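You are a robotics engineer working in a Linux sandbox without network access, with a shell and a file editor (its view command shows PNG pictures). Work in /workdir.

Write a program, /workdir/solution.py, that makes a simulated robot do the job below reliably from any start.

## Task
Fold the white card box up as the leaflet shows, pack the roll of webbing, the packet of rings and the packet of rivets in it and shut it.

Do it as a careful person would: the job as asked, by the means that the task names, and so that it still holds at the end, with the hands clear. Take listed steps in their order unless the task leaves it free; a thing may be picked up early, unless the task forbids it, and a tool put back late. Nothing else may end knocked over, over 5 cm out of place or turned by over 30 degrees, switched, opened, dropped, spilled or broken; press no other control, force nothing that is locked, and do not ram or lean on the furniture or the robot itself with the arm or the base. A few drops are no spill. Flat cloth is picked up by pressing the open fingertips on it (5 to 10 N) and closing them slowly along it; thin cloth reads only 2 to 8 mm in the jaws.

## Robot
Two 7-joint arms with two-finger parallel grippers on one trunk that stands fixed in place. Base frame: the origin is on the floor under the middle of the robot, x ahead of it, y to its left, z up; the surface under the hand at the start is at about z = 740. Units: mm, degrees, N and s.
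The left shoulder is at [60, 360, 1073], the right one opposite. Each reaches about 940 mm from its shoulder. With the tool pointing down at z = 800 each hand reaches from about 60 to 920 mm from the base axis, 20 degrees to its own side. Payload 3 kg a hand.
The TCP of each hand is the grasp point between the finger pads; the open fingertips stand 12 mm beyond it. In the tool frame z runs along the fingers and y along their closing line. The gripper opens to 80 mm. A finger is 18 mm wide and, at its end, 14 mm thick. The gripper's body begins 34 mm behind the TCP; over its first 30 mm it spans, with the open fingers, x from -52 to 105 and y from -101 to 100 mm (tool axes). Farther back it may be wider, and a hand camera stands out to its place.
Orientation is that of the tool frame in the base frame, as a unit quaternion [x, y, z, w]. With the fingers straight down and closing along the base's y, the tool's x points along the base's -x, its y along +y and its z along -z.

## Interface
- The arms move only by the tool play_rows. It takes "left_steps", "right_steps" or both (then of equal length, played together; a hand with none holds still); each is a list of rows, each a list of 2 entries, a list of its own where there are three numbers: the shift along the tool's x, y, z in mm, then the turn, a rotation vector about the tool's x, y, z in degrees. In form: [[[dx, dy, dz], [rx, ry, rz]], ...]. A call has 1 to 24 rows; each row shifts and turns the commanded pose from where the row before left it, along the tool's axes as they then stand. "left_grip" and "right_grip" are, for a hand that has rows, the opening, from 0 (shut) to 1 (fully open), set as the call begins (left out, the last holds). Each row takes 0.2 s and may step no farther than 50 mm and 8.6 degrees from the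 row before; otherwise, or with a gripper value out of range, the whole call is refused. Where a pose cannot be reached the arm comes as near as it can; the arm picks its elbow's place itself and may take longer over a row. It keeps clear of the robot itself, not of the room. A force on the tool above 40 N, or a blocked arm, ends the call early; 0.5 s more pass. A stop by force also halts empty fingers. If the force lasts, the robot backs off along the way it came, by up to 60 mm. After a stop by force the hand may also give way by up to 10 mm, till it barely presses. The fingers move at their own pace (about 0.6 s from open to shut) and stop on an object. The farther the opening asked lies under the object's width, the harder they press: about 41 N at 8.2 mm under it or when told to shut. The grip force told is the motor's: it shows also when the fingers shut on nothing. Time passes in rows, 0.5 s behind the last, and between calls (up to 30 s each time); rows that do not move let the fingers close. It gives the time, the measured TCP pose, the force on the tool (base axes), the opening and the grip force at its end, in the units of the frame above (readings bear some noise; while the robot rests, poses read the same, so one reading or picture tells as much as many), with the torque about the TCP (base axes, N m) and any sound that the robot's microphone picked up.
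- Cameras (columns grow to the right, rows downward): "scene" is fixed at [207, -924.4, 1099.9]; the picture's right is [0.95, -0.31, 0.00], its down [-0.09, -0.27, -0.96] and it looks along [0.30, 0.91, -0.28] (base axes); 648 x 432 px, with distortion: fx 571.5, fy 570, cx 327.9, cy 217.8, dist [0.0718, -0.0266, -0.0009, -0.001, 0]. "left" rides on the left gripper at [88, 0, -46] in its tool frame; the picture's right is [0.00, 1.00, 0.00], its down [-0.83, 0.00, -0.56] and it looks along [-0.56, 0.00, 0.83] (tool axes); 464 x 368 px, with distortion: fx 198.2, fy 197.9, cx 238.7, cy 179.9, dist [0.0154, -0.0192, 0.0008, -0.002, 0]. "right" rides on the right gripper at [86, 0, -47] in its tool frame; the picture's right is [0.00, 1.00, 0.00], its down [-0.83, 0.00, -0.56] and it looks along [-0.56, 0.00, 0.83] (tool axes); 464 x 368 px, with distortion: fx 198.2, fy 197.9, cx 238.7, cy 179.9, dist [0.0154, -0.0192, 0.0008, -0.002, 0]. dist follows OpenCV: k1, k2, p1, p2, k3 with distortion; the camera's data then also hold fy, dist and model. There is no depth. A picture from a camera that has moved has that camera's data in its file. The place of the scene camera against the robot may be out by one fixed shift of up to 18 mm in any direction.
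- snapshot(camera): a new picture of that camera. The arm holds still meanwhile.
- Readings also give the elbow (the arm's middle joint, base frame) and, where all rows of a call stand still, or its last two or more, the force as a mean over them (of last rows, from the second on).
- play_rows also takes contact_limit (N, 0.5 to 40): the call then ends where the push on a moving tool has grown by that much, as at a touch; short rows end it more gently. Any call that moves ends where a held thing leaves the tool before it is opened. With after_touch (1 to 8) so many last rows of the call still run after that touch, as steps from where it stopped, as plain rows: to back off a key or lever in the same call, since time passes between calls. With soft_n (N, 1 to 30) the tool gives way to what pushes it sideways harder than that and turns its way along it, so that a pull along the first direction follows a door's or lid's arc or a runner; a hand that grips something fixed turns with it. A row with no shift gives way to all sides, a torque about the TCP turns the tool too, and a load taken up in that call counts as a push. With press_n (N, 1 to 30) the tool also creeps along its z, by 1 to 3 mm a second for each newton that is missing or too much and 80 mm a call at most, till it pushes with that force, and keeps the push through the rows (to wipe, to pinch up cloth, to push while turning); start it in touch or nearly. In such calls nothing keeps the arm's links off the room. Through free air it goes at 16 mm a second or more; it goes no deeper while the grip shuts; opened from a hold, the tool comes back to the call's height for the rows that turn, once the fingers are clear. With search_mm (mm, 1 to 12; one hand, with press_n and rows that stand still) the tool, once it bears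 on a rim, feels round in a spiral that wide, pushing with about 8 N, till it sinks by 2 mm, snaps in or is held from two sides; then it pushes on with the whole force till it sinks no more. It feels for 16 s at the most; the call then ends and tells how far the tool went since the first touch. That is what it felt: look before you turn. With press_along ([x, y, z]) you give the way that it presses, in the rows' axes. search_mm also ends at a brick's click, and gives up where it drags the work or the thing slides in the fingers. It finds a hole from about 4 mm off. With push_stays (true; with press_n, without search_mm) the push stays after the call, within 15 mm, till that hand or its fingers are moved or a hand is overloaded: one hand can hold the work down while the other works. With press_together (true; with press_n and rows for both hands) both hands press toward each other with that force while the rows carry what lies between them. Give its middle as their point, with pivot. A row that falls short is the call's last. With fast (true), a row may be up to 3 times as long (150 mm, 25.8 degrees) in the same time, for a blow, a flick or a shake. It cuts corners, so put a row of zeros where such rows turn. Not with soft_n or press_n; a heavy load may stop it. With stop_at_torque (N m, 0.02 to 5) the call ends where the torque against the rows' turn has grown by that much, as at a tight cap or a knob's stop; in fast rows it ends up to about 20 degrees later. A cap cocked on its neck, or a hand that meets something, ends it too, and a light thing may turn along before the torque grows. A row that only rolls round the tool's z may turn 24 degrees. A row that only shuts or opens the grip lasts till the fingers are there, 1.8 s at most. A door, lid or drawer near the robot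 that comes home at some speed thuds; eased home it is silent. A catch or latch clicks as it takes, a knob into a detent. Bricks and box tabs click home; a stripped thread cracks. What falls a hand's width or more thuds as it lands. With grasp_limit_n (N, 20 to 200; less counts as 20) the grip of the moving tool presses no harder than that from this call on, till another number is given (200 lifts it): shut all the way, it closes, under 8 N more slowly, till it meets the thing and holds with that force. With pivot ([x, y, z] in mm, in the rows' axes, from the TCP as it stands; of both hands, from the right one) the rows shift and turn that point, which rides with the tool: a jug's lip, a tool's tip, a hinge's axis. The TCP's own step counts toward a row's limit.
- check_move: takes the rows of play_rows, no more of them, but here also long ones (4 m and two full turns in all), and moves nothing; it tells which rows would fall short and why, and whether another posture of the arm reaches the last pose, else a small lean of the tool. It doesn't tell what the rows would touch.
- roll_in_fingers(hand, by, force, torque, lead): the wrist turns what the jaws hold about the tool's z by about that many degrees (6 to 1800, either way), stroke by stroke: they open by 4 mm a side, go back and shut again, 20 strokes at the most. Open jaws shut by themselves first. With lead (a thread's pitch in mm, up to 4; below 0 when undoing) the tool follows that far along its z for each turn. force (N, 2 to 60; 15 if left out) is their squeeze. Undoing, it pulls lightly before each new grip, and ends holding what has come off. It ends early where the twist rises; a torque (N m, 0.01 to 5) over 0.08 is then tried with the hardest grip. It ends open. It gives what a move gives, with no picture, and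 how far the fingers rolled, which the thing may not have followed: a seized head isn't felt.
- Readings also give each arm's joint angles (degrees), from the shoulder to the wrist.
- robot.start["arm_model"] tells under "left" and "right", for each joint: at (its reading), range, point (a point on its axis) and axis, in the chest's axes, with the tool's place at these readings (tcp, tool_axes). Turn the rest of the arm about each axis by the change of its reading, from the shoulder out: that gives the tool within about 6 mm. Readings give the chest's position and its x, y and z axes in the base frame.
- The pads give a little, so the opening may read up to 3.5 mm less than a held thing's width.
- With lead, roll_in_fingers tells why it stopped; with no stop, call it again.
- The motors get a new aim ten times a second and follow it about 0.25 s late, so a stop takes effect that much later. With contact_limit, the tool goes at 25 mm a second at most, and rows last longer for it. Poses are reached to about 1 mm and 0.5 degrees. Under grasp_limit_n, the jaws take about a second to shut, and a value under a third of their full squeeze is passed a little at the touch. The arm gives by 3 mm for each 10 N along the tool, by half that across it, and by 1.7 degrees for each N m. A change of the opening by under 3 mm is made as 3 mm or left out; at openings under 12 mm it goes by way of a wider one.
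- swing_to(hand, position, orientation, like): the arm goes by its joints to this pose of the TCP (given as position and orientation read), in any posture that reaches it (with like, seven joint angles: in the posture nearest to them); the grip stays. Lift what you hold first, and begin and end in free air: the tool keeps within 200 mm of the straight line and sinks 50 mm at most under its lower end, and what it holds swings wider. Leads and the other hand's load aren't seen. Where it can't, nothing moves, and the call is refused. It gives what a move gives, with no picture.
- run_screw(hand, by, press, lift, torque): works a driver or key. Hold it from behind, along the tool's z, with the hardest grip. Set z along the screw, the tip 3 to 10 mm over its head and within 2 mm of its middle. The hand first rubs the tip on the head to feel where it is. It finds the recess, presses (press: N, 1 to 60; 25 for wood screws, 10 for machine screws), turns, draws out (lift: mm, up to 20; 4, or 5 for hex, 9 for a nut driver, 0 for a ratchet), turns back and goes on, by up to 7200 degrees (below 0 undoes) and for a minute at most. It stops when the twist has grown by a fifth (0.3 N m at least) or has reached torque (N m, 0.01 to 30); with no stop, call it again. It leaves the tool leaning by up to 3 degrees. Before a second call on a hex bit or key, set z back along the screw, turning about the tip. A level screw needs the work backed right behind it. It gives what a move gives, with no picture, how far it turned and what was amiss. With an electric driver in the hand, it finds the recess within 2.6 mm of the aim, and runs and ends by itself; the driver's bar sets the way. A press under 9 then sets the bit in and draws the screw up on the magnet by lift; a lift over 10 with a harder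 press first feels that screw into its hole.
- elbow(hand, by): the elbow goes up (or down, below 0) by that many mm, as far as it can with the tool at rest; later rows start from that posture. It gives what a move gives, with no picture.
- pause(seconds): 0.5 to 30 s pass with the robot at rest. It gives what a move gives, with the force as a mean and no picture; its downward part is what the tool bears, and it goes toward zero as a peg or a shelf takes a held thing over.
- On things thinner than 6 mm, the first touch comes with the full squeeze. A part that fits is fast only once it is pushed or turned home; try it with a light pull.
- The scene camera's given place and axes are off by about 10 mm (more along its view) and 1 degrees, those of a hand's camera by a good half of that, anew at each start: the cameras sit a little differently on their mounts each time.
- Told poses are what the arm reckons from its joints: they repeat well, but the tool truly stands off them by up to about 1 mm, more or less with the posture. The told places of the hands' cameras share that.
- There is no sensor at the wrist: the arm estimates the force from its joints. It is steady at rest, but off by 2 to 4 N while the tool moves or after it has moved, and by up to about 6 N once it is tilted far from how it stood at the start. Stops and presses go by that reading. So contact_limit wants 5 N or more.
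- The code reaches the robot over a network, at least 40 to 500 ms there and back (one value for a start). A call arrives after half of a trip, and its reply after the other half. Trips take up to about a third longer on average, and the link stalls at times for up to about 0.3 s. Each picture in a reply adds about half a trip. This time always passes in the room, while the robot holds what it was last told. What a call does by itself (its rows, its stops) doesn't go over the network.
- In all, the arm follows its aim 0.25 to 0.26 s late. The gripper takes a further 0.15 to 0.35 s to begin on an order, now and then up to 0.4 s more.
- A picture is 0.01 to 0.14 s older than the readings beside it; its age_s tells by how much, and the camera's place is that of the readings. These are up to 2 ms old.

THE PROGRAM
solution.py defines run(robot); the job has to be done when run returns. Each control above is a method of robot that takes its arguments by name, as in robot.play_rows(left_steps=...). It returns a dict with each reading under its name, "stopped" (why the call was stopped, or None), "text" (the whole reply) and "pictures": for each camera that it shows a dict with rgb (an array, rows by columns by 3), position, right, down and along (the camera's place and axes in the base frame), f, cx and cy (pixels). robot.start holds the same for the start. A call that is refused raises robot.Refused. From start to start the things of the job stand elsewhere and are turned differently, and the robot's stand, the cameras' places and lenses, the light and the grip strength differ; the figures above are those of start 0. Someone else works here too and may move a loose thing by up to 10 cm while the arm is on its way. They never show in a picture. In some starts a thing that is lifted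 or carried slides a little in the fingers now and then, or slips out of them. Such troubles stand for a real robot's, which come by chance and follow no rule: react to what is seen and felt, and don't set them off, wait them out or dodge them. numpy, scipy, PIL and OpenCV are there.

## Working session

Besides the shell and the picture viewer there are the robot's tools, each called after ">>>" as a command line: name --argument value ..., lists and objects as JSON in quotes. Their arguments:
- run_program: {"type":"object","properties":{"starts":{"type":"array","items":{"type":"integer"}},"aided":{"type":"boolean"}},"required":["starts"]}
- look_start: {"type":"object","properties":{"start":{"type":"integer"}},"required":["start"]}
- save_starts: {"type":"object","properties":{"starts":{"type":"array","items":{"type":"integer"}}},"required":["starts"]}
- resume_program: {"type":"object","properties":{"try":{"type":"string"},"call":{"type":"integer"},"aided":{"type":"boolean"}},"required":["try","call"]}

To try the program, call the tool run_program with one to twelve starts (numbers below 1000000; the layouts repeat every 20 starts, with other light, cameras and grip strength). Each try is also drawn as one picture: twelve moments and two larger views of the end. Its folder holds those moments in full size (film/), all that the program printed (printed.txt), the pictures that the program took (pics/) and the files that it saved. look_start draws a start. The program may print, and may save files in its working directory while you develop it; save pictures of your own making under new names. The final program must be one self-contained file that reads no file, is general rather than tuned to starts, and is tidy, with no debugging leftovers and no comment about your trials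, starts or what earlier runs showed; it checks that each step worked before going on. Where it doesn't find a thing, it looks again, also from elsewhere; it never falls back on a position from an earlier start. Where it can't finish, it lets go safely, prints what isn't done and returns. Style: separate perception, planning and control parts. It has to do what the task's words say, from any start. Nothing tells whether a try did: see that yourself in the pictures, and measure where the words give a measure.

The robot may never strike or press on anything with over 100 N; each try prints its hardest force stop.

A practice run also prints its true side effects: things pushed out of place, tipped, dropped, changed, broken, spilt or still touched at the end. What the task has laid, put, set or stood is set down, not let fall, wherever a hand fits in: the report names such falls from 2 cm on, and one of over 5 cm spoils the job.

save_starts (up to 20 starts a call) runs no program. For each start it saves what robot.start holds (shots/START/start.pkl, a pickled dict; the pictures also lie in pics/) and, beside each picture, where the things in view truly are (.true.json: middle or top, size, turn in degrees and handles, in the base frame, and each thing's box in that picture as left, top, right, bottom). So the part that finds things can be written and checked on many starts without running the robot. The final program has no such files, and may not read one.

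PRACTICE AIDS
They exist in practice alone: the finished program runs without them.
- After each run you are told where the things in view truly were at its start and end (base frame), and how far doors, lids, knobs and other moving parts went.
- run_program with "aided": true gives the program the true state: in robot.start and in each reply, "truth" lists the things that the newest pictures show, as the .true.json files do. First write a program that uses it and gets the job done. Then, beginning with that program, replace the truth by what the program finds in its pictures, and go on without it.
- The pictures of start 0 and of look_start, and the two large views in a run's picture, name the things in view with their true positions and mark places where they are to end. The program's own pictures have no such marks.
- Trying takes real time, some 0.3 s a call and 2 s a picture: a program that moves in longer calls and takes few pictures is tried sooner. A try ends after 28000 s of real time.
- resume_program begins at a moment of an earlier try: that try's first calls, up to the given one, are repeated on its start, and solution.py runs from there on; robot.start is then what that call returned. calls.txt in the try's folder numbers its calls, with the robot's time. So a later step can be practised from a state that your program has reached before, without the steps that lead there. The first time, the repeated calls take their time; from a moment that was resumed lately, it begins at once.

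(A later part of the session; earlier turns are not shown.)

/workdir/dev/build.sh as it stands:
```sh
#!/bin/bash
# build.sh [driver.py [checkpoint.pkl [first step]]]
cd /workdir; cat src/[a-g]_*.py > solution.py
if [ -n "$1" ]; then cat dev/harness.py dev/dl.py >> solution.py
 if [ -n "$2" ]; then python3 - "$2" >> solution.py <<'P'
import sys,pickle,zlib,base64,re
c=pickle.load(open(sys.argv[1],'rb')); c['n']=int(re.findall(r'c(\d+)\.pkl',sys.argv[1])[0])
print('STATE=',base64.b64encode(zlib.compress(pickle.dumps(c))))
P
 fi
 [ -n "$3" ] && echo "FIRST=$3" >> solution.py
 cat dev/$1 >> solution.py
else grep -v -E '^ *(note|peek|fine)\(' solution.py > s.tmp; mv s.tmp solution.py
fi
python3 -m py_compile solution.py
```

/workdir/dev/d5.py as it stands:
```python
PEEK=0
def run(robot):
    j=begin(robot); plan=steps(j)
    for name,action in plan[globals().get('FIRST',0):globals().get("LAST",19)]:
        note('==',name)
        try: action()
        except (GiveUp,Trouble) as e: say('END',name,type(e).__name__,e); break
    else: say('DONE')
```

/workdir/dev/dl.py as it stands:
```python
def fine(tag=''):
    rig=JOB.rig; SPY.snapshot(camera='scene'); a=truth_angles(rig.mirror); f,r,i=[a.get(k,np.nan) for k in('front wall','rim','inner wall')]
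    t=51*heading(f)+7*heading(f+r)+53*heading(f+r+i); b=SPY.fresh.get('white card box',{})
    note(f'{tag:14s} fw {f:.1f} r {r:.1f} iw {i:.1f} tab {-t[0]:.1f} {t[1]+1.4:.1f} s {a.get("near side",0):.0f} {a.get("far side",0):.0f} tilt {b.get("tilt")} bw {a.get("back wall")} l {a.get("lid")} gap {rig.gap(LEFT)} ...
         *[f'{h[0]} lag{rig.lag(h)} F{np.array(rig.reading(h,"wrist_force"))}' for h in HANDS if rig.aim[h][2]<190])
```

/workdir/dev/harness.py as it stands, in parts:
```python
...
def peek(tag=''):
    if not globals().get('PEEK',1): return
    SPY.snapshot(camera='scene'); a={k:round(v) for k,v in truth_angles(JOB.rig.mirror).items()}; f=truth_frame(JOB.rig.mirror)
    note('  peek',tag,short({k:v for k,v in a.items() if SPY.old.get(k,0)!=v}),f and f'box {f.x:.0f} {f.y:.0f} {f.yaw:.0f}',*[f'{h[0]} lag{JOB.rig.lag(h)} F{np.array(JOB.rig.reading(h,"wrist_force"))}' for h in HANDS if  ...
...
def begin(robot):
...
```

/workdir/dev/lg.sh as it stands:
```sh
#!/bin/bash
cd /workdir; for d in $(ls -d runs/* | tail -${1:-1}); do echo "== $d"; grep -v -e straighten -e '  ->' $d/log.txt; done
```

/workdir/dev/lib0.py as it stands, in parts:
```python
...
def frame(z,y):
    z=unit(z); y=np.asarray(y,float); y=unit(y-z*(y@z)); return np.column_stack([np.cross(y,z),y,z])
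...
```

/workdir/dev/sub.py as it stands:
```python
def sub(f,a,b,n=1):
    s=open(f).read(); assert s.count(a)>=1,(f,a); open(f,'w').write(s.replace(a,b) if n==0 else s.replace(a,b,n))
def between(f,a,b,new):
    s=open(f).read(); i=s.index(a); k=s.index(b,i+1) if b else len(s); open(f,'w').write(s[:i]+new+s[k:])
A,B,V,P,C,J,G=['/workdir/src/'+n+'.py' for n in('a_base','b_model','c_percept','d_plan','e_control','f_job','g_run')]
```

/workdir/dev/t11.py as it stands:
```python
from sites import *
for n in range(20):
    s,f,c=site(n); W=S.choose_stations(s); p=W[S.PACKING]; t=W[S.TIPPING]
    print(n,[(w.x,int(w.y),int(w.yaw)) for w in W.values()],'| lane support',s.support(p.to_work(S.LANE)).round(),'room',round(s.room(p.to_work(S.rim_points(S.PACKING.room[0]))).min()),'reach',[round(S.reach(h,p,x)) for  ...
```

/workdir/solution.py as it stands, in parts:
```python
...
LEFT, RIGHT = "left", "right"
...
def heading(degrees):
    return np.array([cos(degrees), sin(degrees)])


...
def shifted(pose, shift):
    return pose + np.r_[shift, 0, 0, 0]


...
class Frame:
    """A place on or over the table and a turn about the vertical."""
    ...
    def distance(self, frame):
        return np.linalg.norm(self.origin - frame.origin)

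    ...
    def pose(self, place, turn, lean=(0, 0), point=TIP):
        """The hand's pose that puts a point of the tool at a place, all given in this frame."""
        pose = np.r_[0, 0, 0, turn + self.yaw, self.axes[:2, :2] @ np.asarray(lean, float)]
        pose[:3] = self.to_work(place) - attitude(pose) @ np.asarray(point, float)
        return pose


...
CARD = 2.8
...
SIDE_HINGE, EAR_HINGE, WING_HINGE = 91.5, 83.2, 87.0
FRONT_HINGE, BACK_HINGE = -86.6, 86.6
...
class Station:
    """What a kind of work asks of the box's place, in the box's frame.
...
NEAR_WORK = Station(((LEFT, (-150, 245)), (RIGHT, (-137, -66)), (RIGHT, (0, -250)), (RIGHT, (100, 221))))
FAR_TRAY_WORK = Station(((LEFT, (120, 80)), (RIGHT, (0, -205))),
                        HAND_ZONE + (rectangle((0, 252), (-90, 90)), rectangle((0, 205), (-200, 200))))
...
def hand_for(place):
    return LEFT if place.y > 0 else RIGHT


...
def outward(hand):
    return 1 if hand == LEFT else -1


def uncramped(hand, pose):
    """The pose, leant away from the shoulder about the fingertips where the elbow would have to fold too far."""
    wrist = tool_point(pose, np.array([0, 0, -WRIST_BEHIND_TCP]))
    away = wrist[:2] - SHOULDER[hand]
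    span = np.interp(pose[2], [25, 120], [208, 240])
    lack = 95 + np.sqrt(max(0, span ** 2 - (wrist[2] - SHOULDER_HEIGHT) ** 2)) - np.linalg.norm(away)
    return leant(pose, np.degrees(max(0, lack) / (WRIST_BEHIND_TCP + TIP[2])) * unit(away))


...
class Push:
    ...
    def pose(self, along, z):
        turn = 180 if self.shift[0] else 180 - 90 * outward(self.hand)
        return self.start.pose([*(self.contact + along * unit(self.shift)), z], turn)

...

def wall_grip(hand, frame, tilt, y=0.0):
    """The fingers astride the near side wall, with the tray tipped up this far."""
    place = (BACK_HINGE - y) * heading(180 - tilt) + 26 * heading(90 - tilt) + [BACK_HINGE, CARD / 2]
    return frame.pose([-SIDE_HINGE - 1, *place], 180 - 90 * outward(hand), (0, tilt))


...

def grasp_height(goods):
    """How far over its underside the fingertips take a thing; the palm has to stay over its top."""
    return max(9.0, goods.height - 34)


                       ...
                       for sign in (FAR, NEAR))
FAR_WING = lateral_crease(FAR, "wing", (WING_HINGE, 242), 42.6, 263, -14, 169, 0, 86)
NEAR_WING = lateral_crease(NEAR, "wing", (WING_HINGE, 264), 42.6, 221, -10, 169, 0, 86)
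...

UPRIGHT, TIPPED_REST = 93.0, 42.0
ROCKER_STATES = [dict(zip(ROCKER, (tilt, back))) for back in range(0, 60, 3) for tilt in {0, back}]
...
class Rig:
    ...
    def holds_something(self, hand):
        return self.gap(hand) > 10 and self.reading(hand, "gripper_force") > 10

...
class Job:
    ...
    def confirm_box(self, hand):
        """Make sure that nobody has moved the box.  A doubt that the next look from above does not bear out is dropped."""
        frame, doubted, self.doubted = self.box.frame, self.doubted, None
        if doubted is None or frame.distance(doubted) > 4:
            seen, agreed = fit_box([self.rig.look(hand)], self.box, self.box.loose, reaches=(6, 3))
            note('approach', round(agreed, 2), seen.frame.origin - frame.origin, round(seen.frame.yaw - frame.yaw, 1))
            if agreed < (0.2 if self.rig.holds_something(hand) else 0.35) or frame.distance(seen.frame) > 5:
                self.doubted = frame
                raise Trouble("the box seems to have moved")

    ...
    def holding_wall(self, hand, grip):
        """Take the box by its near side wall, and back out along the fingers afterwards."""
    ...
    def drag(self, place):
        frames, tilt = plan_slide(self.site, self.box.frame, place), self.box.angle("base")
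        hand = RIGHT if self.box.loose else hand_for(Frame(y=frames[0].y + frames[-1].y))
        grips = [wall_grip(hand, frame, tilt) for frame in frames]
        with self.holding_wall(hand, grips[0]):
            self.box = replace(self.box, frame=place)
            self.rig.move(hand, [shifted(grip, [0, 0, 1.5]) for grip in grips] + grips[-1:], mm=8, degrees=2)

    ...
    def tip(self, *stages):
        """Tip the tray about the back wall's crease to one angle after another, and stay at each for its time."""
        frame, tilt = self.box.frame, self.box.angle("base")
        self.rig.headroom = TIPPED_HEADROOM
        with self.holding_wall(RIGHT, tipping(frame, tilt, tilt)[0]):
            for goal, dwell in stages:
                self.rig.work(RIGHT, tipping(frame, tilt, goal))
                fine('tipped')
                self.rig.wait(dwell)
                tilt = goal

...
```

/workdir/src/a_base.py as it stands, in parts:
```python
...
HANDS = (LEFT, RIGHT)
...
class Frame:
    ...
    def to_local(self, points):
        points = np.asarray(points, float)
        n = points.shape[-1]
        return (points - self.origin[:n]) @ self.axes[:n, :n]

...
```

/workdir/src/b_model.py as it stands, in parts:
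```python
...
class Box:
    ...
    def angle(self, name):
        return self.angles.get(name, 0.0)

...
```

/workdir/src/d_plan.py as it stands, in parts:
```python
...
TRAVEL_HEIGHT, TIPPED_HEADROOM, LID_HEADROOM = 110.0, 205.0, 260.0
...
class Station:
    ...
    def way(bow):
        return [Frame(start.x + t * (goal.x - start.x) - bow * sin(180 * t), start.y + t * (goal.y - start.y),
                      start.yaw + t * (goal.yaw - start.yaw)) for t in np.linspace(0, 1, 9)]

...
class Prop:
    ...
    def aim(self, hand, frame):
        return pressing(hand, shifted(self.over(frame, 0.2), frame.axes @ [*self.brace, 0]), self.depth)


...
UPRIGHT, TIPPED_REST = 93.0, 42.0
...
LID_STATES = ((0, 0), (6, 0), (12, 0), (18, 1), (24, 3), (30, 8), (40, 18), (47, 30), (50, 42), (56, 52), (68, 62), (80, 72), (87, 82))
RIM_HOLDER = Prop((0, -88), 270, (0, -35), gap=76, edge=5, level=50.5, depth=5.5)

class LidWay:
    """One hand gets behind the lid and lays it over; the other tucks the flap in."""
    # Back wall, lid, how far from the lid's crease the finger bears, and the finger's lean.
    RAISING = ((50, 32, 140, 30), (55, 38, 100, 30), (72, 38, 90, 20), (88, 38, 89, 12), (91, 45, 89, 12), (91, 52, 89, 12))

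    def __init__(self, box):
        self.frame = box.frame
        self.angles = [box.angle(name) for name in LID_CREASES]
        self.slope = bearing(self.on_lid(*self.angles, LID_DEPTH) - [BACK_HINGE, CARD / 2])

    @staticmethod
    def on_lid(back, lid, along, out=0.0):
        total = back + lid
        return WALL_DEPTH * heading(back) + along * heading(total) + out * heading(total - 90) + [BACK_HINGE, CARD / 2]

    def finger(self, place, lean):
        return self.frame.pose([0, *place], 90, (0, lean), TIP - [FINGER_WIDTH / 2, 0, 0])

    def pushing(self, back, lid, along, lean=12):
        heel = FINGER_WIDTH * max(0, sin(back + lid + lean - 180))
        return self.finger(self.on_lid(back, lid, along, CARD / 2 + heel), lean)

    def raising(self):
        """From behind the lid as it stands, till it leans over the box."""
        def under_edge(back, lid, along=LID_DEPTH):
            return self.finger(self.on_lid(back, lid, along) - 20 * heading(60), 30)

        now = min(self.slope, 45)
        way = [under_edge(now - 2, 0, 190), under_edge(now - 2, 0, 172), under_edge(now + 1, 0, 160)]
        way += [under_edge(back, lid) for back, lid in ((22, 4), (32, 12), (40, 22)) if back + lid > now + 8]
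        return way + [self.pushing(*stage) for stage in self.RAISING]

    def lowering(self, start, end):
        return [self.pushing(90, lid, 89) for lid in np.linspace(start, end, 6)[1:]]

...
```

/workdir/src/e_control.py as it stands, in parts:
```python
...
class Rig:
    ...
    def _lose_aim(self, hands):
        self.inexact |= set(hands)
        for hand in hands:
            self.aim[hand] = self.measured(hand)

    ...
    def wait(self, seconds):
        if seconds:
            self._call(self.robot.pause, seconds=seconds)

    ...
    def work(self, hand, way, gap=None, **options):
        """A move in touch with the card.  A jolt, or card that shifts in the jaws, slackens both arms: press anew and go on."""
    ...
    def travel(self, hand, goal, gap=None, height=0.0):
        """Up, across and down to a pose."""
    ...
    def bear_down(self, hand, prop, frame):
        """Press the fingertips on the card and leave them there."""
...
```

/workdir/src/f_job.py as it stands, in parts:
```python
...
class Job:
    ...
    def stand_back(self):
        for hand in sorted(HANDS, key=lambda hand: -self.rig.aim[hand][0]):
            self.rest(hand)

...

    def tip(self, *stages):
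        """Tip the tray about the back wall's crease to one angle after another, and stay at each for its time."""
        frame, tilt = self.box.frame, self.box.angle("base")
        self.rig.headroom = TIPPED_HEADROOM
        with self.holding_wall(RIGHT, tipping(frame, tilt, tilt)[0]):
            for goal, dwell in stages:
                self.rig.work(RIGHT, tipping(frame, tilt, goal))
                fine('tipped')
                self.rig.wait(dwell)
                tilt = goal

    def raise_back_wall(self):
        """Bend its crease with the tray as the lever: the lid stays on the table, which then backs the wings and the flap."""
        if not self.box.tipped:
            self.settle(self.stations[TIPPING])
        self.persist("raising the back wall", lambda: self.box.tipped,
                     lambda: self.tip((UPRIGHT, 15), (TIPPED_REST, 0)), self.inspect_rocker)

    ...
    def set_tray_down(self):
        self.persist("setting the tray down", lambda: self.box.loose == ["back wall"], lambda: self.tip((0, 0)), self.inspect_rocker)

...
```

```bash
cd /workdir && grep -E "^(35[4-9]|36[0-6]) " runs/113_start25/trace.txt | cut -c1-200; echo; grep -E "^(65[6-9]|66[0-9]|67[01]) " runs/113_start21/trace.txt | cut -c1-110; grep -B3 -A3 "bear_down/work" runs/109_start105/trace.txt 2>/dev/null | head -3; ls runs/108_start105 | head -3
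```

```text
355 play_rows rest/travel | l p[480 360 212] q[ -1 -11   1 151   0  40   0] e[ 81 358 659] | r p[ 480 -360  212] q[  0 -11   0 151   0  40   0] e[  81 -360  659]
356 swing_to straighten/_swing | l p[480 360 212] q[ -1 -11   2 151   0  40   0] e[ 81 358 659] | r p[ 480 -360  212] q[  0 -11   0 151   0  40   0] e[  81 -360  659]
357 play_rows approach/travel | l p[480 360 212] q[ -1 -11   2 151   0  40   0] e[ 81 358 659] | r p[332  20 149] q[ 31  27  30 114 -24  84  -5] e[ 214 -218  584]
359 play_rows __enter__/holding_wall | l p[480 360 212] q[ -1 -11   2 151   0  40   0] e[ 81 358 659] | r p[323 -31  86] q[ 29  27  28 124 -27  73  -3] e[ 224 -224  581]
360 play_rows pinching/work | l p[480 360 212] q[ -1 -11   2 151   0  40   0] e[ 81 358 659] | r p[323 -31  86] q[ 29  27  28 124 -27  73  -3] e[ 224 -224  581]
362 play_rows slide/drag | l p[480 360 212] q[ -1 -11   2 151   0  40   0] e[ 81 358 659] | r p[257 -54  86] q[ 30  21  32 136 -26  68  -2] e[ 190 -233  604]
363 play_rows pinching/grip | l p[480 360 212] q[ -1 -11   2 151   0  40   0] e[ 81 358 659] | r p[257 -54  86] q[ 30  21  32 136 -26  68  -2] e[ 191 -233  604]
365 play_rows __exit__/holding_wall | l p[480 360 212] q[ -1 -11   2 151   0  40   0] e[ 81 358 659] | r p[259 -25 121] q[ 31  19  34 131 -23  74  -4] e[ 180 -234  609]
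366 play_rows rest/travel | l p[480 360 212] q[ -1 -11   2 151   0  40   0] e[ 81 358 659] | r p[ 480 -360  212] q[ -1 -11   1 151   0  40   0] e[  82 -359  659]

657 play_rows rest/travel | l p[480 360 212] q[ -2 -11   2 151   0  40   0] e[ 81 358 659] | r p[ 480 -360  21
658 swing_to straighten/_swing | l p[480 360 212] q[ -2 -11   2 151   0  40   0] e[ 81 358 659] | r p[ 480 -36
659 play_rows pick/travel | l p[363 359 122] q[ 14 -12 -15 168  -6  32 -86] e[ 79 378 659] | r p[ 480 -360  21
661 play_rows transfer/pick | l p[364 360  92] q[ 14  -5 -16 170  -4  21 -86] e[114 369 655] | r p[ 480 -360  
662 play_rows transfer/pick | l p[362 359  44] q[   8    8   -1  170   23    1 -105] e[187 344 633] | r p[ 480
663 play_rows pick/touch | l p[362 359  21] q[  -1   15    7  168   24   -4 -107] e[223 352 616] | r p[ 480 -3
664 play_rows pick/grip | l p[362 359  21] q[  -1   15    7  168   24   -4 -107] e[223 352 616] | r p[ 480 -36
665 play_rows put_in/transfer | l p[343 128  39] q[ 67  16 -19 158  37   9   2] e[148 222 616] | r p[ 480 -360
666 play_rows put_in/transfer | l p[ 458 -111   90] q[ 76  36 -27 111  25  39  23] e[155 133 548] | r p[ 480 -
667 play_rows put_in/transfer | l p[ 498 -132   90] q[ 72  41 -26 101  25  44  23] e[176 120 522] | r p[ 480 -
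669 play_rows transfer/travel | l p[362 358  41] q[ 133  -14 -149  165  -62    8  -44] e[188 436 624] | r p[ 4
670 play_rows transfer/set_down | l p[362 358  35] q[ 135  -15 -152  164  -67    8  -39] e[196 441 619] | r p[
671 play_rows set_down/touch | l p[362 359  22] q[ 128  -21 -147  160  -81   11  -29] e[205 473 603] | r p[ 48
calls.txt
film
film.png
```

```bash
cd /workdir && grep -E "^(36[7-9]|37[0-9]|38[0-3]) " runs/113_start25/trace.txt | cut -c1-110; cat dev/sites.py | head -30; cd dev; python3 t11.py
```

```text
367 swing_to straighten/_swing | l p[480 360 212] q[ -1 -11   2 151   0  40   0] e[ 81 358 659] | r p[ 480 -36
368 play_rows approach/travel | l p[333 159 110] q[ -4  -8  42 168 -16  16  49] e[ 81 305 654] | r p[ 480 -360
370 play_rows bear_down/travel | l p[331 160  23] q[ -41   38   60  158 -115   37  118] e[276 456 558] | r p[ 
371 play_rows bear_down/work | l p[332 160  17] q[ -48   48   63  158 -118   46  113] e[288 507 515] | r p[ 48
372 play_rows take_stand/travel | l p[332 160  17] q[ -48   48   63  158 -118   46  113] e[288 506 515] | r p[
373 play_rows bite/work | l p[332 160  17] q[ -48   48   63  158 -118   46  113] e[288 506 515] | r p[490 125 
374 play_rows stroke/bite | l p[332 160  17] q[ -48   48   63  158 -117   46  113] e[288 506 515] | r p[512 12
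375 play_rows skim/work | l p[331 160  17] q[ -48   48   63  158 -117   46  113] e[288 506 515] | r p[511 124 
376 play_rows bite/work | l p[331 160  17] q[ -48   48   63  158 -117   46  113] e[288 506 515] | r p[507 124 
377 play_rows stroke/bite | l p[330 160  17] q[ -48   48   63  158 -117   46  112] e[288 506 515] | r p[489 12
378 play_rows bite/work | l p[330 160  17] q[ -48   48   63  158 -117   46  112] e[288 506 515] | r p[515 123 
379 play_rows act/stroke | l p[330 160  17] q[ -48   48   63  158 -118   46  113] e[288 506 515] | r p[511 109
380 play_rows stroke/work | l p[330 160  17] q[ -48   48   63  158 -118   46  113] e[288 506 515] | r p[441 11
381 play_rows stroke/work | l p[330 160  17] q[ -48   48   63  158 -118   46  113] e[288 506 515] | r p[431 11
382 play_rows stroke/work | l p[330 160  17] q[ -48   48   63  158 -118   46  113] e[288 506 515] | r p[480 11
383 play_rows lift_off/work | l p[330 160  17] q[ -48   48   63  158 -118   46  113] e[288 506 515] | r p[481 
from arm import *
import cv2
def site(n):
    c=pickle.load(open(f'/workdir/sites/{n}.pkl','rb')); s=S.Site.__new__(S.Site); s.map=S.TableMap([]); s._room,s._support=[x.astype(float) for x in c['site']]
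    return s,S.Frame(*c['box'][:3]),c
def tile(n,frames=(),polys=()):
    s,f,c=site(n); im=np.full(s._room.shape+(3,),255,np.uint8); im[s._support>0]=(200,225,240); im[s._room<0]=(40,40,40)
    def poly(P,col): cv2.polylines(im,[s.map.cells(P).round().astype(np.int32)],True,col)
    for p in S.Box(f).slabs().values(): poly(p[0],(150,150,150))
    for k,w in enumerate(frames):
        for p in S.Box(w).slabs().values(): poly(p[0],[(255,0,0),(0,150,0),(0,0,255)][k%3])
    for P in polys: poly(P,(200,0,200))
    for v in c['loose'].values(): cv2.circle(im,tuple(s.map.cells(np.array(v[:2])).round().astype(int).tolist()),8,(0,0,220),1)
    im=np.ascontiguousarray(im[:225,20:380][::-1,::-1]); cv2.putText(im,str(n),(4,20),0,.7,(0,0,255),2); return im
def sheet(T,cols=4):
    T=T+[T[0]*0]*(-len(T)%cols); cv2.imwrite('/workdir/view/a.png',np.vstack([np.hstack(T[i:i+cols]) for i in range(0,len(T),cols)]))
if __name__=='__main__':
    T=[]
    for n in range(20):
        s,f,c=site(n); W=S.choose_stations(s); print(n,[(w.x,w.y,w.yaw) for w in W.values()]); T.append(tile(n,list(W.values()),[w.to_work(z) for k,w in W.items() for z in (k.zones or S.HAND_ZONE)]))
    sheet(T)
0 [(470, -105, -10), (470, -105, -10), (445, -105, -5), (470, -105, -10), (505, -105, -10)] | lane support [90. 31.] room 21 reach [359, 698, 418] [380, 784]
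1 [(440, -105, -5), (375, -105, -5), (345, -105, -10), (440, -105, -5), (465, -105, -10)] | lane support [150.  91.] room 29 reach [320, 671, 378] [354, 750]
2 [(500, -105, -10), (500, -105, -10), (455, -105, -10), (480, -105, -10), (500, -105, -10)] | lane support [85. 26.] room 121 reach [354, 694, 413] [389, 789]
3 [(485, -105, -5), (485, -105, -5), (440, -105, -5), (485, -105, -5), (510, -105, -10)] | lane support [91. 36.] room 45 reach [364, 701, 422] [391, 771]
4 [(465, -105, -10), (465, -105, -10), (420, -105, -10), (465, -105, -10), (465, -105, -10)] | lane support [98. 39.] room 98 reach [320, 671, 378] [376, 782]
5 [(405, -105, -10), (375, -105, -10), (345, -105, -5), (405, -105, -10), (460, -105, -10)] | lane support [145.  86.] room 29 reach [315, 667, 373] [329, 754]
6 [(425, -105, -5), (380, -105, -10), (345, -105, -10), (425, -105, -5), (435, -105, -10)] | lane support [120.  61.] room 17 reach [290, 651, 349] [342, 744]
7 [(550, -105, -10), (550, -105, -10), (505, -105, -10), (505, -120, -10), (550, -105, -10)] | lane support [87. 28.] room 114 reach [403, 730, 462] [402, 790]
8 [(535, -105, -10), (495, -105, -10), (490, -105, -5), (505, -120, -10), (560, -105, -10)] | lane support [97. 38.] room 77 reach [413, 737, 472] [402, 790]
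9 [(450, -105, -10), (370, -105, -10), (375, -105, -10), (450, -105, -10), (450, -105, -10)] | lane support [135.  76.] room 81 reach [305, 661, 363] [364, 775]
10 [(460, -105, -5), (400, -105, -10), (365, -105, -10), (460, -105, -5), (490, -105, -10)] | lane support [175. 116.] room 30 reach [344, 687, 403] [370, 759]
11 [(460, -105, -5), (395, -105, -5), (395, -105, -5), (460, -105, -5), (480, -105, -10)] | lane support [117.  58.] room 27 reach [334, 681, 393] [370, 759]
12 [(500, -105, -10), (500, -105, -10), (460, -105, -10), (480, -105, -10), (500, -105, -10)] | lane support [81. 26.] room 118 reach [354, 694, 413] [389, 789]
13 [(475, -105, -10), (430, -105, -10), (410, -105, -10), (475, -105, -10), (475, -105, -10)] | lane support [108.  49.] room 97 reach [329, 677, 388] [384, 787]
14 [(465, -105, -5), (410, -105, -10), (395, -105, -5), (465, -105, -5), (490, -105, -10)] | lane support [123.  64.] room 28 reach [344, 687, 403] [374, 761]
15 [(480, -105, -10), (480, -105, -10), (445, -105, -10), (480, -105, -10), (510, -105, -10)] | lane support [95. 36.] room 46 reach [364, 701, 422] [389, 789]
16 [(415, -105, -5), (415, -105, -5), (350, -105, -10), (415, -105, -5), (425, -105, -10)] | lane support [110.  51.] room 15 reach [280, 645, 339] [334, 740]
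17 [(500, -105, -10), (500, -105, -10), (460, -105, -10), (480, -105, -10), (500, -105, -10)] | lane support [85. 26.] room 56 reach [354, 694, 413] [389, 789]
18 [(445, -105, -10), (415, -105, -10), (395, -105, -5), (445, -105, -10), (495, -105, -10)] | lane support [128.  69.] room 29 reach [349, 691, 408] [360, 772]
19 [(590, -140, -10), (600, -105, -10), (585, -225, -5), (605, -165, -5), (655, -70, -10)] | lane support [92. 37.] room 94 reach [505, 788, 571] [474, 787]
```

```bash
cd /workdir/dev && python3 - <<'E'
from sub import *
sub(P,"FAR_TRAY_WORK = Station(((LEFT, (120, 80)),","FAR_TRAY_WORK = Station(((LEFT, (143, 62)),")
sub(P,"[208, 240]","[208, 252]")
sub(P,"263, -14, 169, 0, 86)","263, -14, 171, 0, 86)")
between(P,"def wall_grip(","def grasp_height(",'''def wall_grip(frame, tilt=0.0, hand=RIGHT, y=-52.0):
    """The fingers astride the near side wall, with the tray tipped up this far.

    The palm lies close over the wall, which keeps that from turning between the pads.  A grip well
    forward leaves the hand clear of the goods, and of the table when the tray stands upright.
    """
    place = (BACK_HINGE - y) * heading(180 - tilt) + 22 * heading(90 - tilt) + [BACK_HINGE, CARD / 2]
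    return frame.pose([-SIDE_HINGE - 1, *place], 180 - 90 * outward(hand), (0, tilt))


def tipping(frame, start, end):
    return [wall_grip(frame, tilt) for tilt in np.linspace(start, end, int(abs(end - start) / 2) + 2)]


''')
sub(P,"UPRIGHT, TIPPED_REST = 93.0, 42.0","UPRIGHT, TIPPED_REST = 93.0, 45.0")
sub(J,'''        hand = RIGHT if self.box.loose else hand_for(Frame(y=frames[0].y + frames[-1].y))
        grips = [wall_grip(hand, frame, tilt) for frame in frames]
''','''        hand = RIGHT if self.box.loose else hand_for(Frame(y=frames[0].y + frames[-1].y))
        grips = [wall_grip(frame, tilt) if self.box.loose else shifted(wall_grip(frame, 0, hand, 0), [0, 0, 4]) for frame in frames]
''')
sub(J,"self.holding_wall(RIGHT, tipping(frame, tilt, tilt)[0])","self.holding_wall(RIGHT, wall_grip(frame, tilt))")
sub(J,'''            if agreed < (0.2 if self.rig.holds_something(hand) else 0.35) or frame.distance(seen.frame) > 5:
''','''            least, most = (0.2, 9) if self.rig.holds_something(hand) else (0.35, 5)
            if agreed < least or frame.distance(seen.frame) > most:
''')
E
python3 t11.py | tail -1; cd ..; sed -i 's/^PEEK=0/PEEK=0/' dev/d5.py; bash dev/build.sh d5.py runs/113_start25/c312.pkl 9; echo "LAST=11" >> solution.py
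```

```text
19 [(590, -140, -10), (585, -105, -5), (585, -225, -5), (605, -165, -5), (655, -70, -10)] | lane support [92. 37.] room 94 reach [505, 788, 571] [474, 787]
```

>>> resume_program --try "113_start25" --call 312 --aided true

```text
start 25: the program ran to its end; ended at 812 s after 100 calls; force stops 0; side effects: none; picture: runs/114_start25/film.png
truly, at the start (base frame, mm): white card box middle [440.0, -10.0, 741.0], turned 12.0 degrees; roll of webbing middle [361.0, -285.0, 750.0], turned 133.0 degrees; white card box inside top [440.0, -9.0, 743.0], turned 12.0 degrees; packet of rings middle [471.0, -335.0, 750.0], turned -102.0 degrees; packet of rivets middle [575.0, 432.0, 750.0], turned 141.0 degrees; white card box right lid wing middle [497.0, 230.0, 741.0], turned to 0.0 degrees (shut 90.0, open 0.0); leaflet middle [742.0, 150.0, 873.0], turned -101.0 degrees; white card box right back ear middle [531.0, 124.0, 741.0], turned to 0.0 degrees (shut 90.0, open 0.0); white card box lid middle [393.0, 204.0, 741.0], turned to 0.0 degrees (shut 90.0, open 0.0); white card box back wall middle [416.0, 99.0, 741.0], turned to -0.0 degrees (shut 90.0, open 0.0); white card box lid flap middle [371.0, 304.0, 741.0], turned to 0.0 degrees (shut 90.0, open 0.0); white card box inner wall middle [477.0, -176.0, 741.0], turned to -0.0 degrees (shut 90.0, open 0.0); white card box right side middle [555.0, 15.0, 741.0], turned to 0.0 degrees (shut 90.0, open 0.0); white card box right front ear middle [579.0, -95.0, 741.0], turned to -0.0 degrees (shut 90.0, open 0.0); white card box wall top middle [470.0, -148.0, 741.0], turned to -0.0 degrees (shut 90.0, open 0.0); white card box front wall middle [464.0, -120.0, 741.0], turned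 to -0.0 degrees (shut 90.0, open 0.0)
truly, at the end (base frame, mm): white card box middle [343.0, -88.0, 795.0], turned -5.0 degrees; roll of webbing middle [412.0, -440.0, 750.0], turned 133.0 degrees; white card box inside top [343.0, -86.0, 795.0], turned -5.0 degrees; packet of rings middle [516.0, -376.0, 750.0], turned -102.0 degrees; packet of rivets middle [575.0, 432.0, 750.0], turned 141.0 degrees; white card box right lid wing middle [447.0, 107.0, 761.0], turned to 94.2 degrees (shut 90.0, open 0.0); white card box lid middle [362.0, 112.0, 742.0], turned to -0.2 degrees (shut 90.0, open 0.0); white card box right back ear middle [414.0, -11.0, 763.0], turned to 85.8 degrees (shut 90.0, open 0.0); white card box right side middle [436.0, -81.0, 815.0], turned to 89.3 degrees (shut 90.0, open 0.0); white card box front wall middle [338.0, -141.0, 868.0], turned to 89.4 degrees (shut 90.0, open 0.0); white card box wall top middle [340.0, -123.0, 886.0], turned to 86.2 degrees (shut 90.0, open 0.0); white card box inner wall middle [338.0, -135.0, 864.0], turned to 93.0 degrees (shut 90.0, open 0.0); white card box lid flap middle [371.0, 214.0, 742.0], turned to 0.0 degrees (shut 90.0, open 0.0); white card box back wall middle [352.0, 5.0, 742.0], turned to 38.0 degrees (shut 90.0, open 0.0); white card box left back ear middle [288.0, 0.0, 763.0], turned to 86.9 degrees (shut 90.0, open 0.0); white card box left lid wing middle [256.0, 125.0, 742.0], turned to 0.3 degrees (shut 90.0, open 0.0)
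truly, parts that move: white card box right lid wing turns from 90 (shut) to 0 (open) degrees: 0 at the start, 0 to 169.4 on the way, 94.2 at the end; white card box right back ear turns from 90 (shut) to 0 (open) degrees: 0 at the start, -53.5 to 163.4 on the way, 85.8 at the end; white card box lid turns from 90 (shut) to 0 (open) degrees: 0 at the start, -0.6 to 1.8 on the way, -0.2 at the end; white card box back wall turns from 90 (shut) to 0 (open) degrees: -0 at the start, -0.1 to 90.5 on the way, 38 at the end; white card box lid flap turns from 90 (shut) to 0 (open) degrees: 0 at the start, 0 to 0.1 on the way, 0 at the end; white card box inner wall turns from 90 (shut) to 0 (open) degrees: -0 at the start, -0 to 134.4 on the way, 93 at the end; white card box right side turns from 90 (shut) to 0 (open) degrees: 0 at the start, 0 to 153.2 on the way, 89.3 at the end; white card box right front ear turns from 90 (shut) to 0 (open) degrees: -0 at the start, -46.6 to 164.2 on the way, 89.6 at the end
DONE
```

```bash
cd /workdir && bash dev/lg.sh | cut -c1-200; grep -E "bear_down/work" runs/114_start25/trace.txt | cut -c1-110; cat runs/114_start25/printed.txt
cat > dev/e_lid.py <<'E'
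PEEK=1
def run(robot):
    j=begin(robot); rig=j.rig; rig.headroom=TIPPED_HEADROOM; rig._lose_aim(HANDS)
    j.stand_back(); way=LidWay(j.box)
    rig.bear_down(RIGHT, RIM_HOLDER, j.box.frame)
    raising = way.raising()
    rig.travel(LEFT, raising[0], 0, LID_HEADROOM); peek('start')
    for p in raising[1:]:
        rig.work(LEFT,[(rig.aim[LEFT]+p)/2],mm=MM); peek('half')
        rig.work(LEFT,[p],mm=MM); peek(str(j.box.frame.to_local(p[:3]).round()))
MM=7
E
bash dev/build.sh e_lid.py runs/113_start21/c684.pkl
```

```text
== runs/114_start25
[312] == raising the back wall
[316] approach 0.67 [ 0.9 -1.2  0. ] -0.2
[319] held           fw 89.4 r 86.5 iw 92.6 tab 7.8 -0.1 s 89 89 tilt 0 bw 0.0 l None gap 70.0 2.8 g 24.2 clicks 0 r lag[ 0.  -0.6  0.6] F[-1.1  0.9  1.5]
[322] tipped         fw 89.4 r 86.5 iw 92.7 tab 7.7 -0.1 s 90 89 tilt 86 bw 85.8 l -0.1 gap 70.0 2.8 g 24.1 clicks 0 r lag[0.1 3.1 3.8] F[-0.6 -0.8 10.4]
[326] tipped         fw 89.4 r 86.5 iw 92.7 tab 7.7 -0.1 s 90 89 tilt 38 bw 35.7 l -0.5 gap 70.0 2.8 g 24.0 clicks 0 r lag[0.1 1.1 0.6] F[-1.1  0.9 -0.4]
[328] free           fw 89.4 r 86.5 iw 92.7 tab 7.7 -0.1 s 90 89 tilt 0 bw 37.3 l -0.5 gap 70.0 44.2 g 0.1 clicks 0 r lag[0.  1.  0.5] F[-1.   0.7  0.1]
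[333] track 0.69
[333] inspect t=626 box 408.4 -89.0 -9.7 err 3.4 0.0 0.3 | est b=0 bw=37 | true fbe=86 bw=37 fs=89 r=86 nbe=87 fw=89 iw=93
[337] approach 0.64 [-1.4 -0.9  0. ] -0.5
[340] held           fw 89.4 r 86.4 iw 92.7 tab 7.8 -0.1 s 90 89 tilt 0 bw 37.0 l -0.6 gap 70.0 2.8 g 24.1 clicks 0 r lag[ 0.2 -0.5  0.6] F[-0.4  0.3  1.2]
[343] tipped         fw 89.4 r 86.4 iw 92.8 tab 7.7 -0.1 s 90 89 tilt 92 bw 90.5 l 1.7 gap 70.0 2.8 g 24.3 clicks 0 r lag[0.1 2.9 1.4] F[ 0.6 -1.1  3.2]
[347] tipped         fw 89.4 r 86.4 iw 92.8 tab 7.7 -0.1 s 90 89 tilt 44 bw 44.0 l -0.0 gap 70.0 2.8 g 24.0 clicks 0 r lag[-0.6  1.2  0.8] F[-1.3  0.8 -1.3]
[349] free           fw 89.4 r 86.4 iw 92.8 tab 7.7 -0.1 s 90 89 tilt 39 bw 39.4 l -0.3 gap 70.0 44.2 g 0.1 clicks 0 r lag[0.2 1.2 0.9] F[-1.5  0.7 -1.3]
[354] track 0.82
[354] inspect t=683 box 409.1 -85.6 -10.0 err 1.5 1.4 -0.0 | est b=37 bw=36 | true ns=90 bw=39 b=39
[354] == folding the far wing
[358] approach 0.65 [0.5 0.2 0. ] -0.4
[361] held           fw 89.4 r 86.4 iw 92.8 tab 7.7 -0.1 s 90 89 tilt 39 bw 39.3 l -0.3 gap 70.0 2.8 g 24.0 clicks 0 r lag[-0.3  0.3 -0.5] F[-0.4 -0.2  0.3]
[364] free           fw 89.4 r 86.3 iw 92.8 tab 7.8 -0.1 s 90 89 tilt 38 bw 38.6 l -0.4 gap 70.0 43.7 g 0.1 clicks 0 r lag[0.3 0.3 0.3] F[-0.7  0.1 -0.4]
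[369] approach 0.87 [-0.2 -0.6  0. ] -0.5
[376] bite far wing dz 0.07 z 0.9 then 2.1 resisted 4.9
[377]    left 6.0
[391] track 0.64
[391] inspect t=765 box 340.8 -105.9 -5.9 err -0.6 0.4 -0.9 | est b=38 bw=38 fwg=86 | true fwg=87
[395] approach 0.85 [1.4 0.4 0. ] 0.2
[412] track 0.76
[412] inspect t=812 box 340.5 -105.5 -5.9 err -0.9 0.7 -0.9 | est b=38 bw=38 fwg=93 | true fwg=94
371 play_rows bear_down/work | l p[332 160  17] q[ -48   48   63  158 -118   46  114] e[288 505 517] | r p[ 48
397 play_rows bear_down/work | l p[331 160  17] q[ -48   47   63  158 -118   45  113] e[288 502 519] | r p[ 48
DONE
```

>>> resume_program --try "113_start21" --call 712 --aided true

```text
start 21: the program ran to its end; ended at 1568 s after 48 calls; force stops 2, the hardest at 40 N; side effects: set box front is still touched; set box roll is still touched; set box lid is still touched; set box flap is still touched; picture: runs/115_start21/film.png
truly, at the start (base frame, mm): white card box middle [481.0, -182.0, 741.0], turned 4.0 degrees; roll of webbing middle [531.0, -434.0, 750.0], turned -3.0 degrees; white card box inside top [481.0, -180.0, 743.0], turned 4.0 degrees; packet of rings middle [301.0, -443.0, 750.0], turned 101.0 degrees; packet of rivets middle [322.0, 281.0, 750.0], turned 104.0 degrees; white card box inner wall middle [494.0, -351.0, 741.0], turned to -0.0 degrees (shut 90.0, open 0.0); white card box wall top middle [492.0, -323.0, 741.0], turned to -0.0 degrees (shut 90.0, open 0.0); white card box front wall middle [490.0, -294.0, 741.0], turned to -0.0 degrees (shut 90.0, open 0.0); white card box right front ear middle [606.0, -286.0, 741.0], turned to -0.0 degrees (shut 90.0, open 0.0); white card box left front ear middle [373.0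, -303.0, 741.0], turned to -0.0 degrees (shut 90.0, open 0.0); leaflet middle [746.0, 41.0, 873.0], turned -93.0 degrees; white card box right back ear middle [590.0, -62.0, 741.0], turned to 0.0 degrees (shut 90.0, open 0.0); white card box back wall middle [473.0, -70.0, 741.0], turned to -0.0 degrees (shut 90.0, open 0.0); white card box right lid wing middle [571.0, 48.0, 741.0], turned to 0.0 degrees (shut 90.0, open 0.0); suitcase wheel middle [545.0, -745.0, 746.0], turned -90.0 degrees; white card box lid middle [465.0, 37.0, 741.0], turned to 0.0 degrees (shut 90.0, open 0.0)
truly, at the end (base frame, mm): white card box middle [463.0, -108.0, 741.0], turned -10.0 degrees; roll of webbing middle [422.0, -106.0, 753.0], turned -44.0 degrees; white card box inside top [464.0, -106.0, 743.0], turned -10.0 degrees; packet of rivets middle [500.0, -132.0, 753.0], turned 170.0 degrees; white card box wall top middle [449.0, -190.0, 793.0], turned to 86.8 degrees (shut 90.0, open 0.0); white card box lid middle [468.0, -84.0, 846.0], turned to 48.7 degrees (shut 90.0, open 0.0); white card box front wall middle [449.0, -193.0, 767.0], turned to 89.4 degrees (shut 90.0, open 0.0); white card box inner wall middle [450.0, -186.0, 768.0], turned to 92.4 degrees (shut 90.0, open 0.0); white card box right front ear middle [511.0, -200.0, 767.0], turned to 89.6 degrees (shut 90.0, open 0.0); white card box left front ear middle [388.0, -179.0, 767.0], turned to 89.6 degrees (shut 90.0, open 0.0); white card box lid flap middle [454.0, -162.0, 888.0], turned to 72.0 degrees (shut 90.0, open 0.0); white card box right lid wing middle [548.0, -113.0, 833.0], turned to 96.4 degrees (shut 90.0, open 0.0); white card box left lid wing middle [381.0, -84.0, 833.0], turned to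 94.9 degrees (shut 90.0, open 0.0); white card box back wall middle [478.0, -22.0, 767.0], turned to 90.5 degrees (shut 90.0, open 0.0); white card box right back ear middle [540.0, -36.0, 767.0], turned to 90.1 degrees (shut 90.0, open 0.0); white card box left back ear middle [416.0, -15.0, 767.0], turned to 90.1 degrees (shut 90.0, open 0.0)
truly, parts that move: white card box inner wall turns from 90 (shut) to 0 (open) degrees: -0 at the start, -0 to 123.3 on the way, 92.4 at the end; white card box wall top turns from 90 (shut) to 0 (open) degrees: -0 at the start, -0.6 to 88.9 on the way, 86.8 at the end; white card box front wall turns from 90 (shut) to 0 (open) degrees: -0 at the start, -0.1 to 90.6 on the way, 89.4 at the end; white card box right front ear turns from 90 (shut) to 0 (open) degrees: -0 at the start, -46.4 to 165.8 on the way, 89.6 at the end; white card box left front ear turns from 90 (shut) to 0 (open) degrees: -0 at the start, -46.3 to 164.8 on the way, 89.6 at the end; white card box right back ear turns from 90 (shut) to 0 (open) degrees: 0 at the start, -53.2 to 163.2 on the way, 90.1 at the end; white card box back wall turns from 90 (shut) to 0 (open) degrees: -0 at the start, -0.1 to 90.5 on the way, 90.5 at the end; white card box right lid wing turns from 90 (shut) to 0 (open) degrees: 0 at the start, 0 to 171.8 on the way, 96.4 at the end
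```

```bash
cd /workdir && bash dev/lg.sh | cut -c1-200; cat runs/115_start21/printed.txt | cut -c1-150
```

```text
== runs/115_start21
[696]   peek start r=87 fw=89 iw=92 fp=72 ffe=90 nfe=90 l=-1 fs=89 ns=90 fwg=96 nwg=95 box 463 -107 -10 r lag[ 1.6 -0.4  9.6] F[ 0.1 -1.6 26.3]
[698]   peek half  box 463 -107 -10 r lag[ 1.6 -0.5  9.6] F[ 0.6 -2.  26.1]
[700]   peek [  0. 275. 115.]  box 463 -107 -10 r lag[ 1.6 -0.5  9.6] F[ 0.3 -2.2 26.2]
[702]   peek half  box 463 -107 -10 r lag[ 1.6 -0.5  9.6] F[ 0.4 -2.1 26.3]
[704]   peek [ -0. 259. 117.]  box 463 -107 -10 r lag[ 1.6 -0.5  9.6] F[ 0.7 -2.3 25.9]
[706]   peek half l=0 box 463 -107 -10 r lag[ 1.7 -0.5  9.5] F[ 0.5 -2.4 25.9]
[708]   peek [  0. 206. 167.] l=1 box 463 -107 -10 r lag[ 1.6 -0.6  9.5] F[ 1.1 -2.1 25.2]
[710]   peek half fw=90 l=2 box 463 -107 -10 r lag[ 1.6 -0.7  9.5] F[ 0.4 -2.7 26.2]
[712]   peek [  0. 154. 185.] l=3 box 463 -107 -10 r lag[ 1.6 -0.7  9.5] F[ 0.6 -2.5 25.5]
[714]   peek half  box 463 -107 -10 r lag[ 1.4 -0.8  9.4] F[ 0.  -3.  26.4]
[716]   peek [  0. 126. 149.] fp=74 box 463 -107 -10 r lag[ 1.5 -0.7  9.4] F[ 1.6 -2.5 25.4]
[718]   peek half l=-6 fp=76 box 463 -108 -10 r lag[ 1.5 -0.7  9.4] F[ 2.2 -2.  25.2]
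[720]   peek [  0.  85. 143.] l=29 fw=89 fp=73 bw=76 box 463 -108 -10 r lag[ 1.4 -0.8  9.4] F[ 1.4 -4.1 25.4]
[722]   peek half l=21 fw=90 bw=90 fbe=90 box 463 -108 -10 r lag[ 1.4 -1.   9.3] F[-1.1 -4.1 28.7]
[724]   peek [ -0.  48. 135.] l=32 box 463 -108 -10 r lag[ 1.4 -0.9  9.3] F[-0.3 -3.9 27.3]
[726]   peek half l=37 box 463 -108 -10 r lag[ 1.4 -0.9  9.3] F[ 0.6 -3.6 26.6]
[728]   peek [  0.  34. 125.] l=43 box 463 -108 -10 r lag[ 1.4 -0.9  9.3] F[ 0.6 -4.  25.9]
[730]   peek half l=47 box 463 -108 -10 r lag[ 1.4 -1.   9.3] F[ 0.5 -4.  26.1]
[732]   peek [  0.  27. 117.] l=49 fw=89 fp=72 box 463 -108 -10 r lag[ 1.4 -0.9  9.3] F[ 0.6 -4.4 26. ]
```

```bash
cd /workdir/dev && python3 - <<'E'
from sub import *
between(P,"def wall_grip(","def grasp_height(",'''def wall_grip(frame, tilt, lead=0.0):
    """The fingers astride the near side wall, with the tray tipped up this far and the hand turned `lead` ahead of it.

    The grip lies well forward, which leaves the hand clear of the goods, and of the table when the tray stands upright.
    """
    place = (BACK_HINGE + 52) * heading(180 - tilt) + 26 * heading(90 - tilt) + [BACK_HINGE, CARD / 2]
    return frame.pose([-SIDE_HINGE - 1, *place], 270, (0, tilt + lead - 5))


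def middle_grip(hand, frame):
    """The fingers astride the middle of the near side wall."""
    return frame.pose([-SIDE_HINGE - 1, 0, 27.5], 180 - 90 * outward(hand))


def tipping(frame, start, end):
    """The grips from one tilt and lead to another."""
    return [wall_grip(frame, *stage) for stage in np.linspace(start, end, int(abs(np.subtract(end, start)).max() / 2) + 2)]


''')
sub(P,"UPRIGHT, TIPPED_REST = 93.0, 45.0\n",'''# Tilt, lead and dwell.  The crease's moment turns the wall between the pads; the lead makes up for that.
TIPPING_UP, TIPPING_DOWN = ((92, 0, 8), (92, 6, 12), (43, 9, 0)), ((0, 0, 0),)
''')
sub(J,'''        hand = RIGHT if self.box.loose else hand_for(Frame(y=frames[0].y + frames[-1].y))
        grips = [wall_grip(frame, tilt) if self.box.loose else shifted(wall_grip(frame, 0, hand, 0), [0, 0, 4]) for frame in frames]
''','''        hand = RIGHT if self.box.loose else hand_for(Frame(y=frames[0].y + frames[-1].y))
        grips = [wall_grip(frame, tilt) if self.box.loose else middle_grip(hand, frame) for frame in frames]
''')
between(J,"    def tip(self","    def raise_back_wall",'''    def tip(self, stages):
        """Tip the tray about the back wall's crease to one angle after another, and stay at each for its time."""
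        frame, now = self.box.frame, (self.box.angle("base"), 0)
        self.rig.headroom = TIPPED_HEADROOM
        with self.holding_wall(RIGHT, wall_grip(frame, *now)):
            for *goal, dwell in stages:
                self.rig.work(RIGHT, tipping(frame, now, goal))
                fine('tipped')
                self.rig.wait(dwell)
                now = goal

''')
sub(J,"lambda: self.tip((UPRIGHT, 15), (TIPPED_REST, 0))","lambda: self.tip(TIPPING_UP)")
sub(J,"lambda: self.tip((0, 0))","lambda: self.tip(TIPPING_DOWN)")
sub(P,"level=50.5, depth=5.5)","level=53.5, depth=6)")
sub(P,"    RAISING = ((50, 32, 140, 30), (55, 38, 100, 30), (72, 38, 90, 20), (88, 38, 89, 12), (91, 45, 89, 12), (91, 52, 89, 12))",
"""    RAISING = ((60, 2, 140, 30), (75, 3, 135, 30), (88, 4, 130, 30), (90, 15, 128, 30), (90, 27, 128, 30), (90, 38, 89, 20),
               (91, 45, 89, 12), (91, 52, 89, 12))""")
between(P,"        def under_edge(","    def lowering",'''        now = min(self.slope, 45)
        under_edge = [self.finger(self.on_lid(now + rise, 0, along) - 20 * heading(60), 30)
                      for rise, along in ((-2, 190), (-2, 172), (1, 160))]
        return under_edge + [self.pushing(*stage) for stage in self.RAISING]

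''')
E
cd ..; bash dev/build.sh e_lid.py runs/113_start21/c684.pkl
```

```text
(no output)
```

>>> resume_program --try "113_start21" --call 712 --aided true

```text
start 21: the program ran to its end; ended at 1571 s after 52 calls; force stops 0; side effects: set box front is still touched; set box roll is still touched; set box lid is still touched; set box flap is still touched; picture: runs/116_start21/film.png
truly, at the start (base frame, mm): white card box middle [481.0, -182.0, 741.0], turned 4.0 degrees; roll of webbing middle [531.0, -434.0, 750.0], turned -3.0 degrees; white card box inside top [481.0, -180.0, 743.0], turned 4.0 degrees; packet of rings middle [301.0, -443.0, 750.0], turned 101.0 degrees; packet of rivets middle [322.0, 281.0, 750.0], turned 104.0 degrees; white card box inner wall middle [494.0, -351.0, 741.0], turned to -0.0 degrees (shut 90.0, open 0.0); white card box wall top middle [492.0, -323.0, 741.0], turned to -0.0 degrees (shut 90.0, open 0.0); white card box front wall middle [490.0, -294.0, 741.0], turned to -0.0 degrees (shut 90.0, open 0.0); white card box right front ear middle [606.0, -286.0, 741.0], turned to -0.0 degrees (shut 90.0, open 0.0); white card box left front ear middle [373.0, -303.0, 741.0], turned to -0.0 degrees (shut 90.0, open 0.0); leaflet middle [746.0, 41.0, 873.0], turned -93.0 degrees; white card box right back ear middle [590.0, -62.0, 741.0], turned to 0.0 degrees (shut 90.0, open 0.0); white card box back wall middle [473.0, -70.0, 741.0], turned to -0.0 degrees (shut 90.0, open 0.0); white card box right lid wing middle [571.0, 48.0, 741.0], turned to 0.0 degrees (shut 90.0, open 0.0); suitcase wheel middle [545.0, -745.0, 746.0], turned -90.0 degrees; white card box lid middle [465.0, 37.0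, 741.0], turned to 0.0 degrees (shut 90.0, open 0.0)
truly, at the end (base frame, mm): white card box middle [463.0, -108.0, 741.0], turned -10.0 degrees; white card box wall top middle [449.0, -190.0, 793.0], turned to 86.9 degrees (shut 90.0, open 0.0); white card box lid middle [467.0, -84.0, 846.0], turned to 48.9 degrees (shut 90.0, open 0.0); white card box front wall middle [448.0, -193.0, 767.0], turned to 89.4 degrees (shut 90.0, open 0.0); white card box inner wall middle [449.0, -186.0, 768.0], turned to 92.3 degrees (shut 90.0, open 0.0); white card box lid flap middle [453.0, -163.0, 888.0], turned to 70.5 degrees (shut 90.0, open 0.0); white card box right lid wing middle [548.0, -113.0, 833.0], turned to 96.4 degrees (shut 90.0, open 0.0); white card box left lid wing middle [380.0, -85.0, 833.0], turned to 94.8 degrees (shut 90.0, open 0.0); white card box back wall middle [477.0, -23.0, 767.0], turned to 90.5 degrees (shut 90.0, open 0.0); white card box left side middle [373.0, -92.0, 767.0], turned to 90.0 degrees (shut 90.0, open 0.0); leaflet middle [746.0, 41.0, 873.0], turned -93.0 degrees
truly, parts that move: white card box inner wall turns from 90 (shut) to 0 (open) degrees: -0 at the start, -0 to 92.3 on the way, 92.3 at the end; white card box wall top turns from 90 (shut) to 0 (open) degrees: -0 at the start, -0 to 87 on the way, 86.9 at the end; white card box front wall turns from 90 (shut) to 0 (open) degrees: -0 at the start, -0 to 89.5 on the way, 89.4 at the end; white card box right front ear turns from 90 (shut) to 0 (open) degrees: -0 at the start, -0 to -0 on the way, -0 at the end; white card box left front ear turns from 90 (shut) to 0 (open) degrees: -0 at the start, -0 to -0 on the way, -0 at the end; white card box right back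 ear turns from 90 (shut) to 0 (open) degrees: 0 at the start, 0 to 90.1 on the way, 90.1 at the end; white card box back wall turns from 90 (shut) to 0 (open) degrees: -0 at the start, -0 to 90.5 on the way, 90.5 at the end; white card box right lid wing turns from 90 (shut) to 0 (open) degrees: 0 at the start, 0 to 96.4 on the way, 96.4 at the end
```

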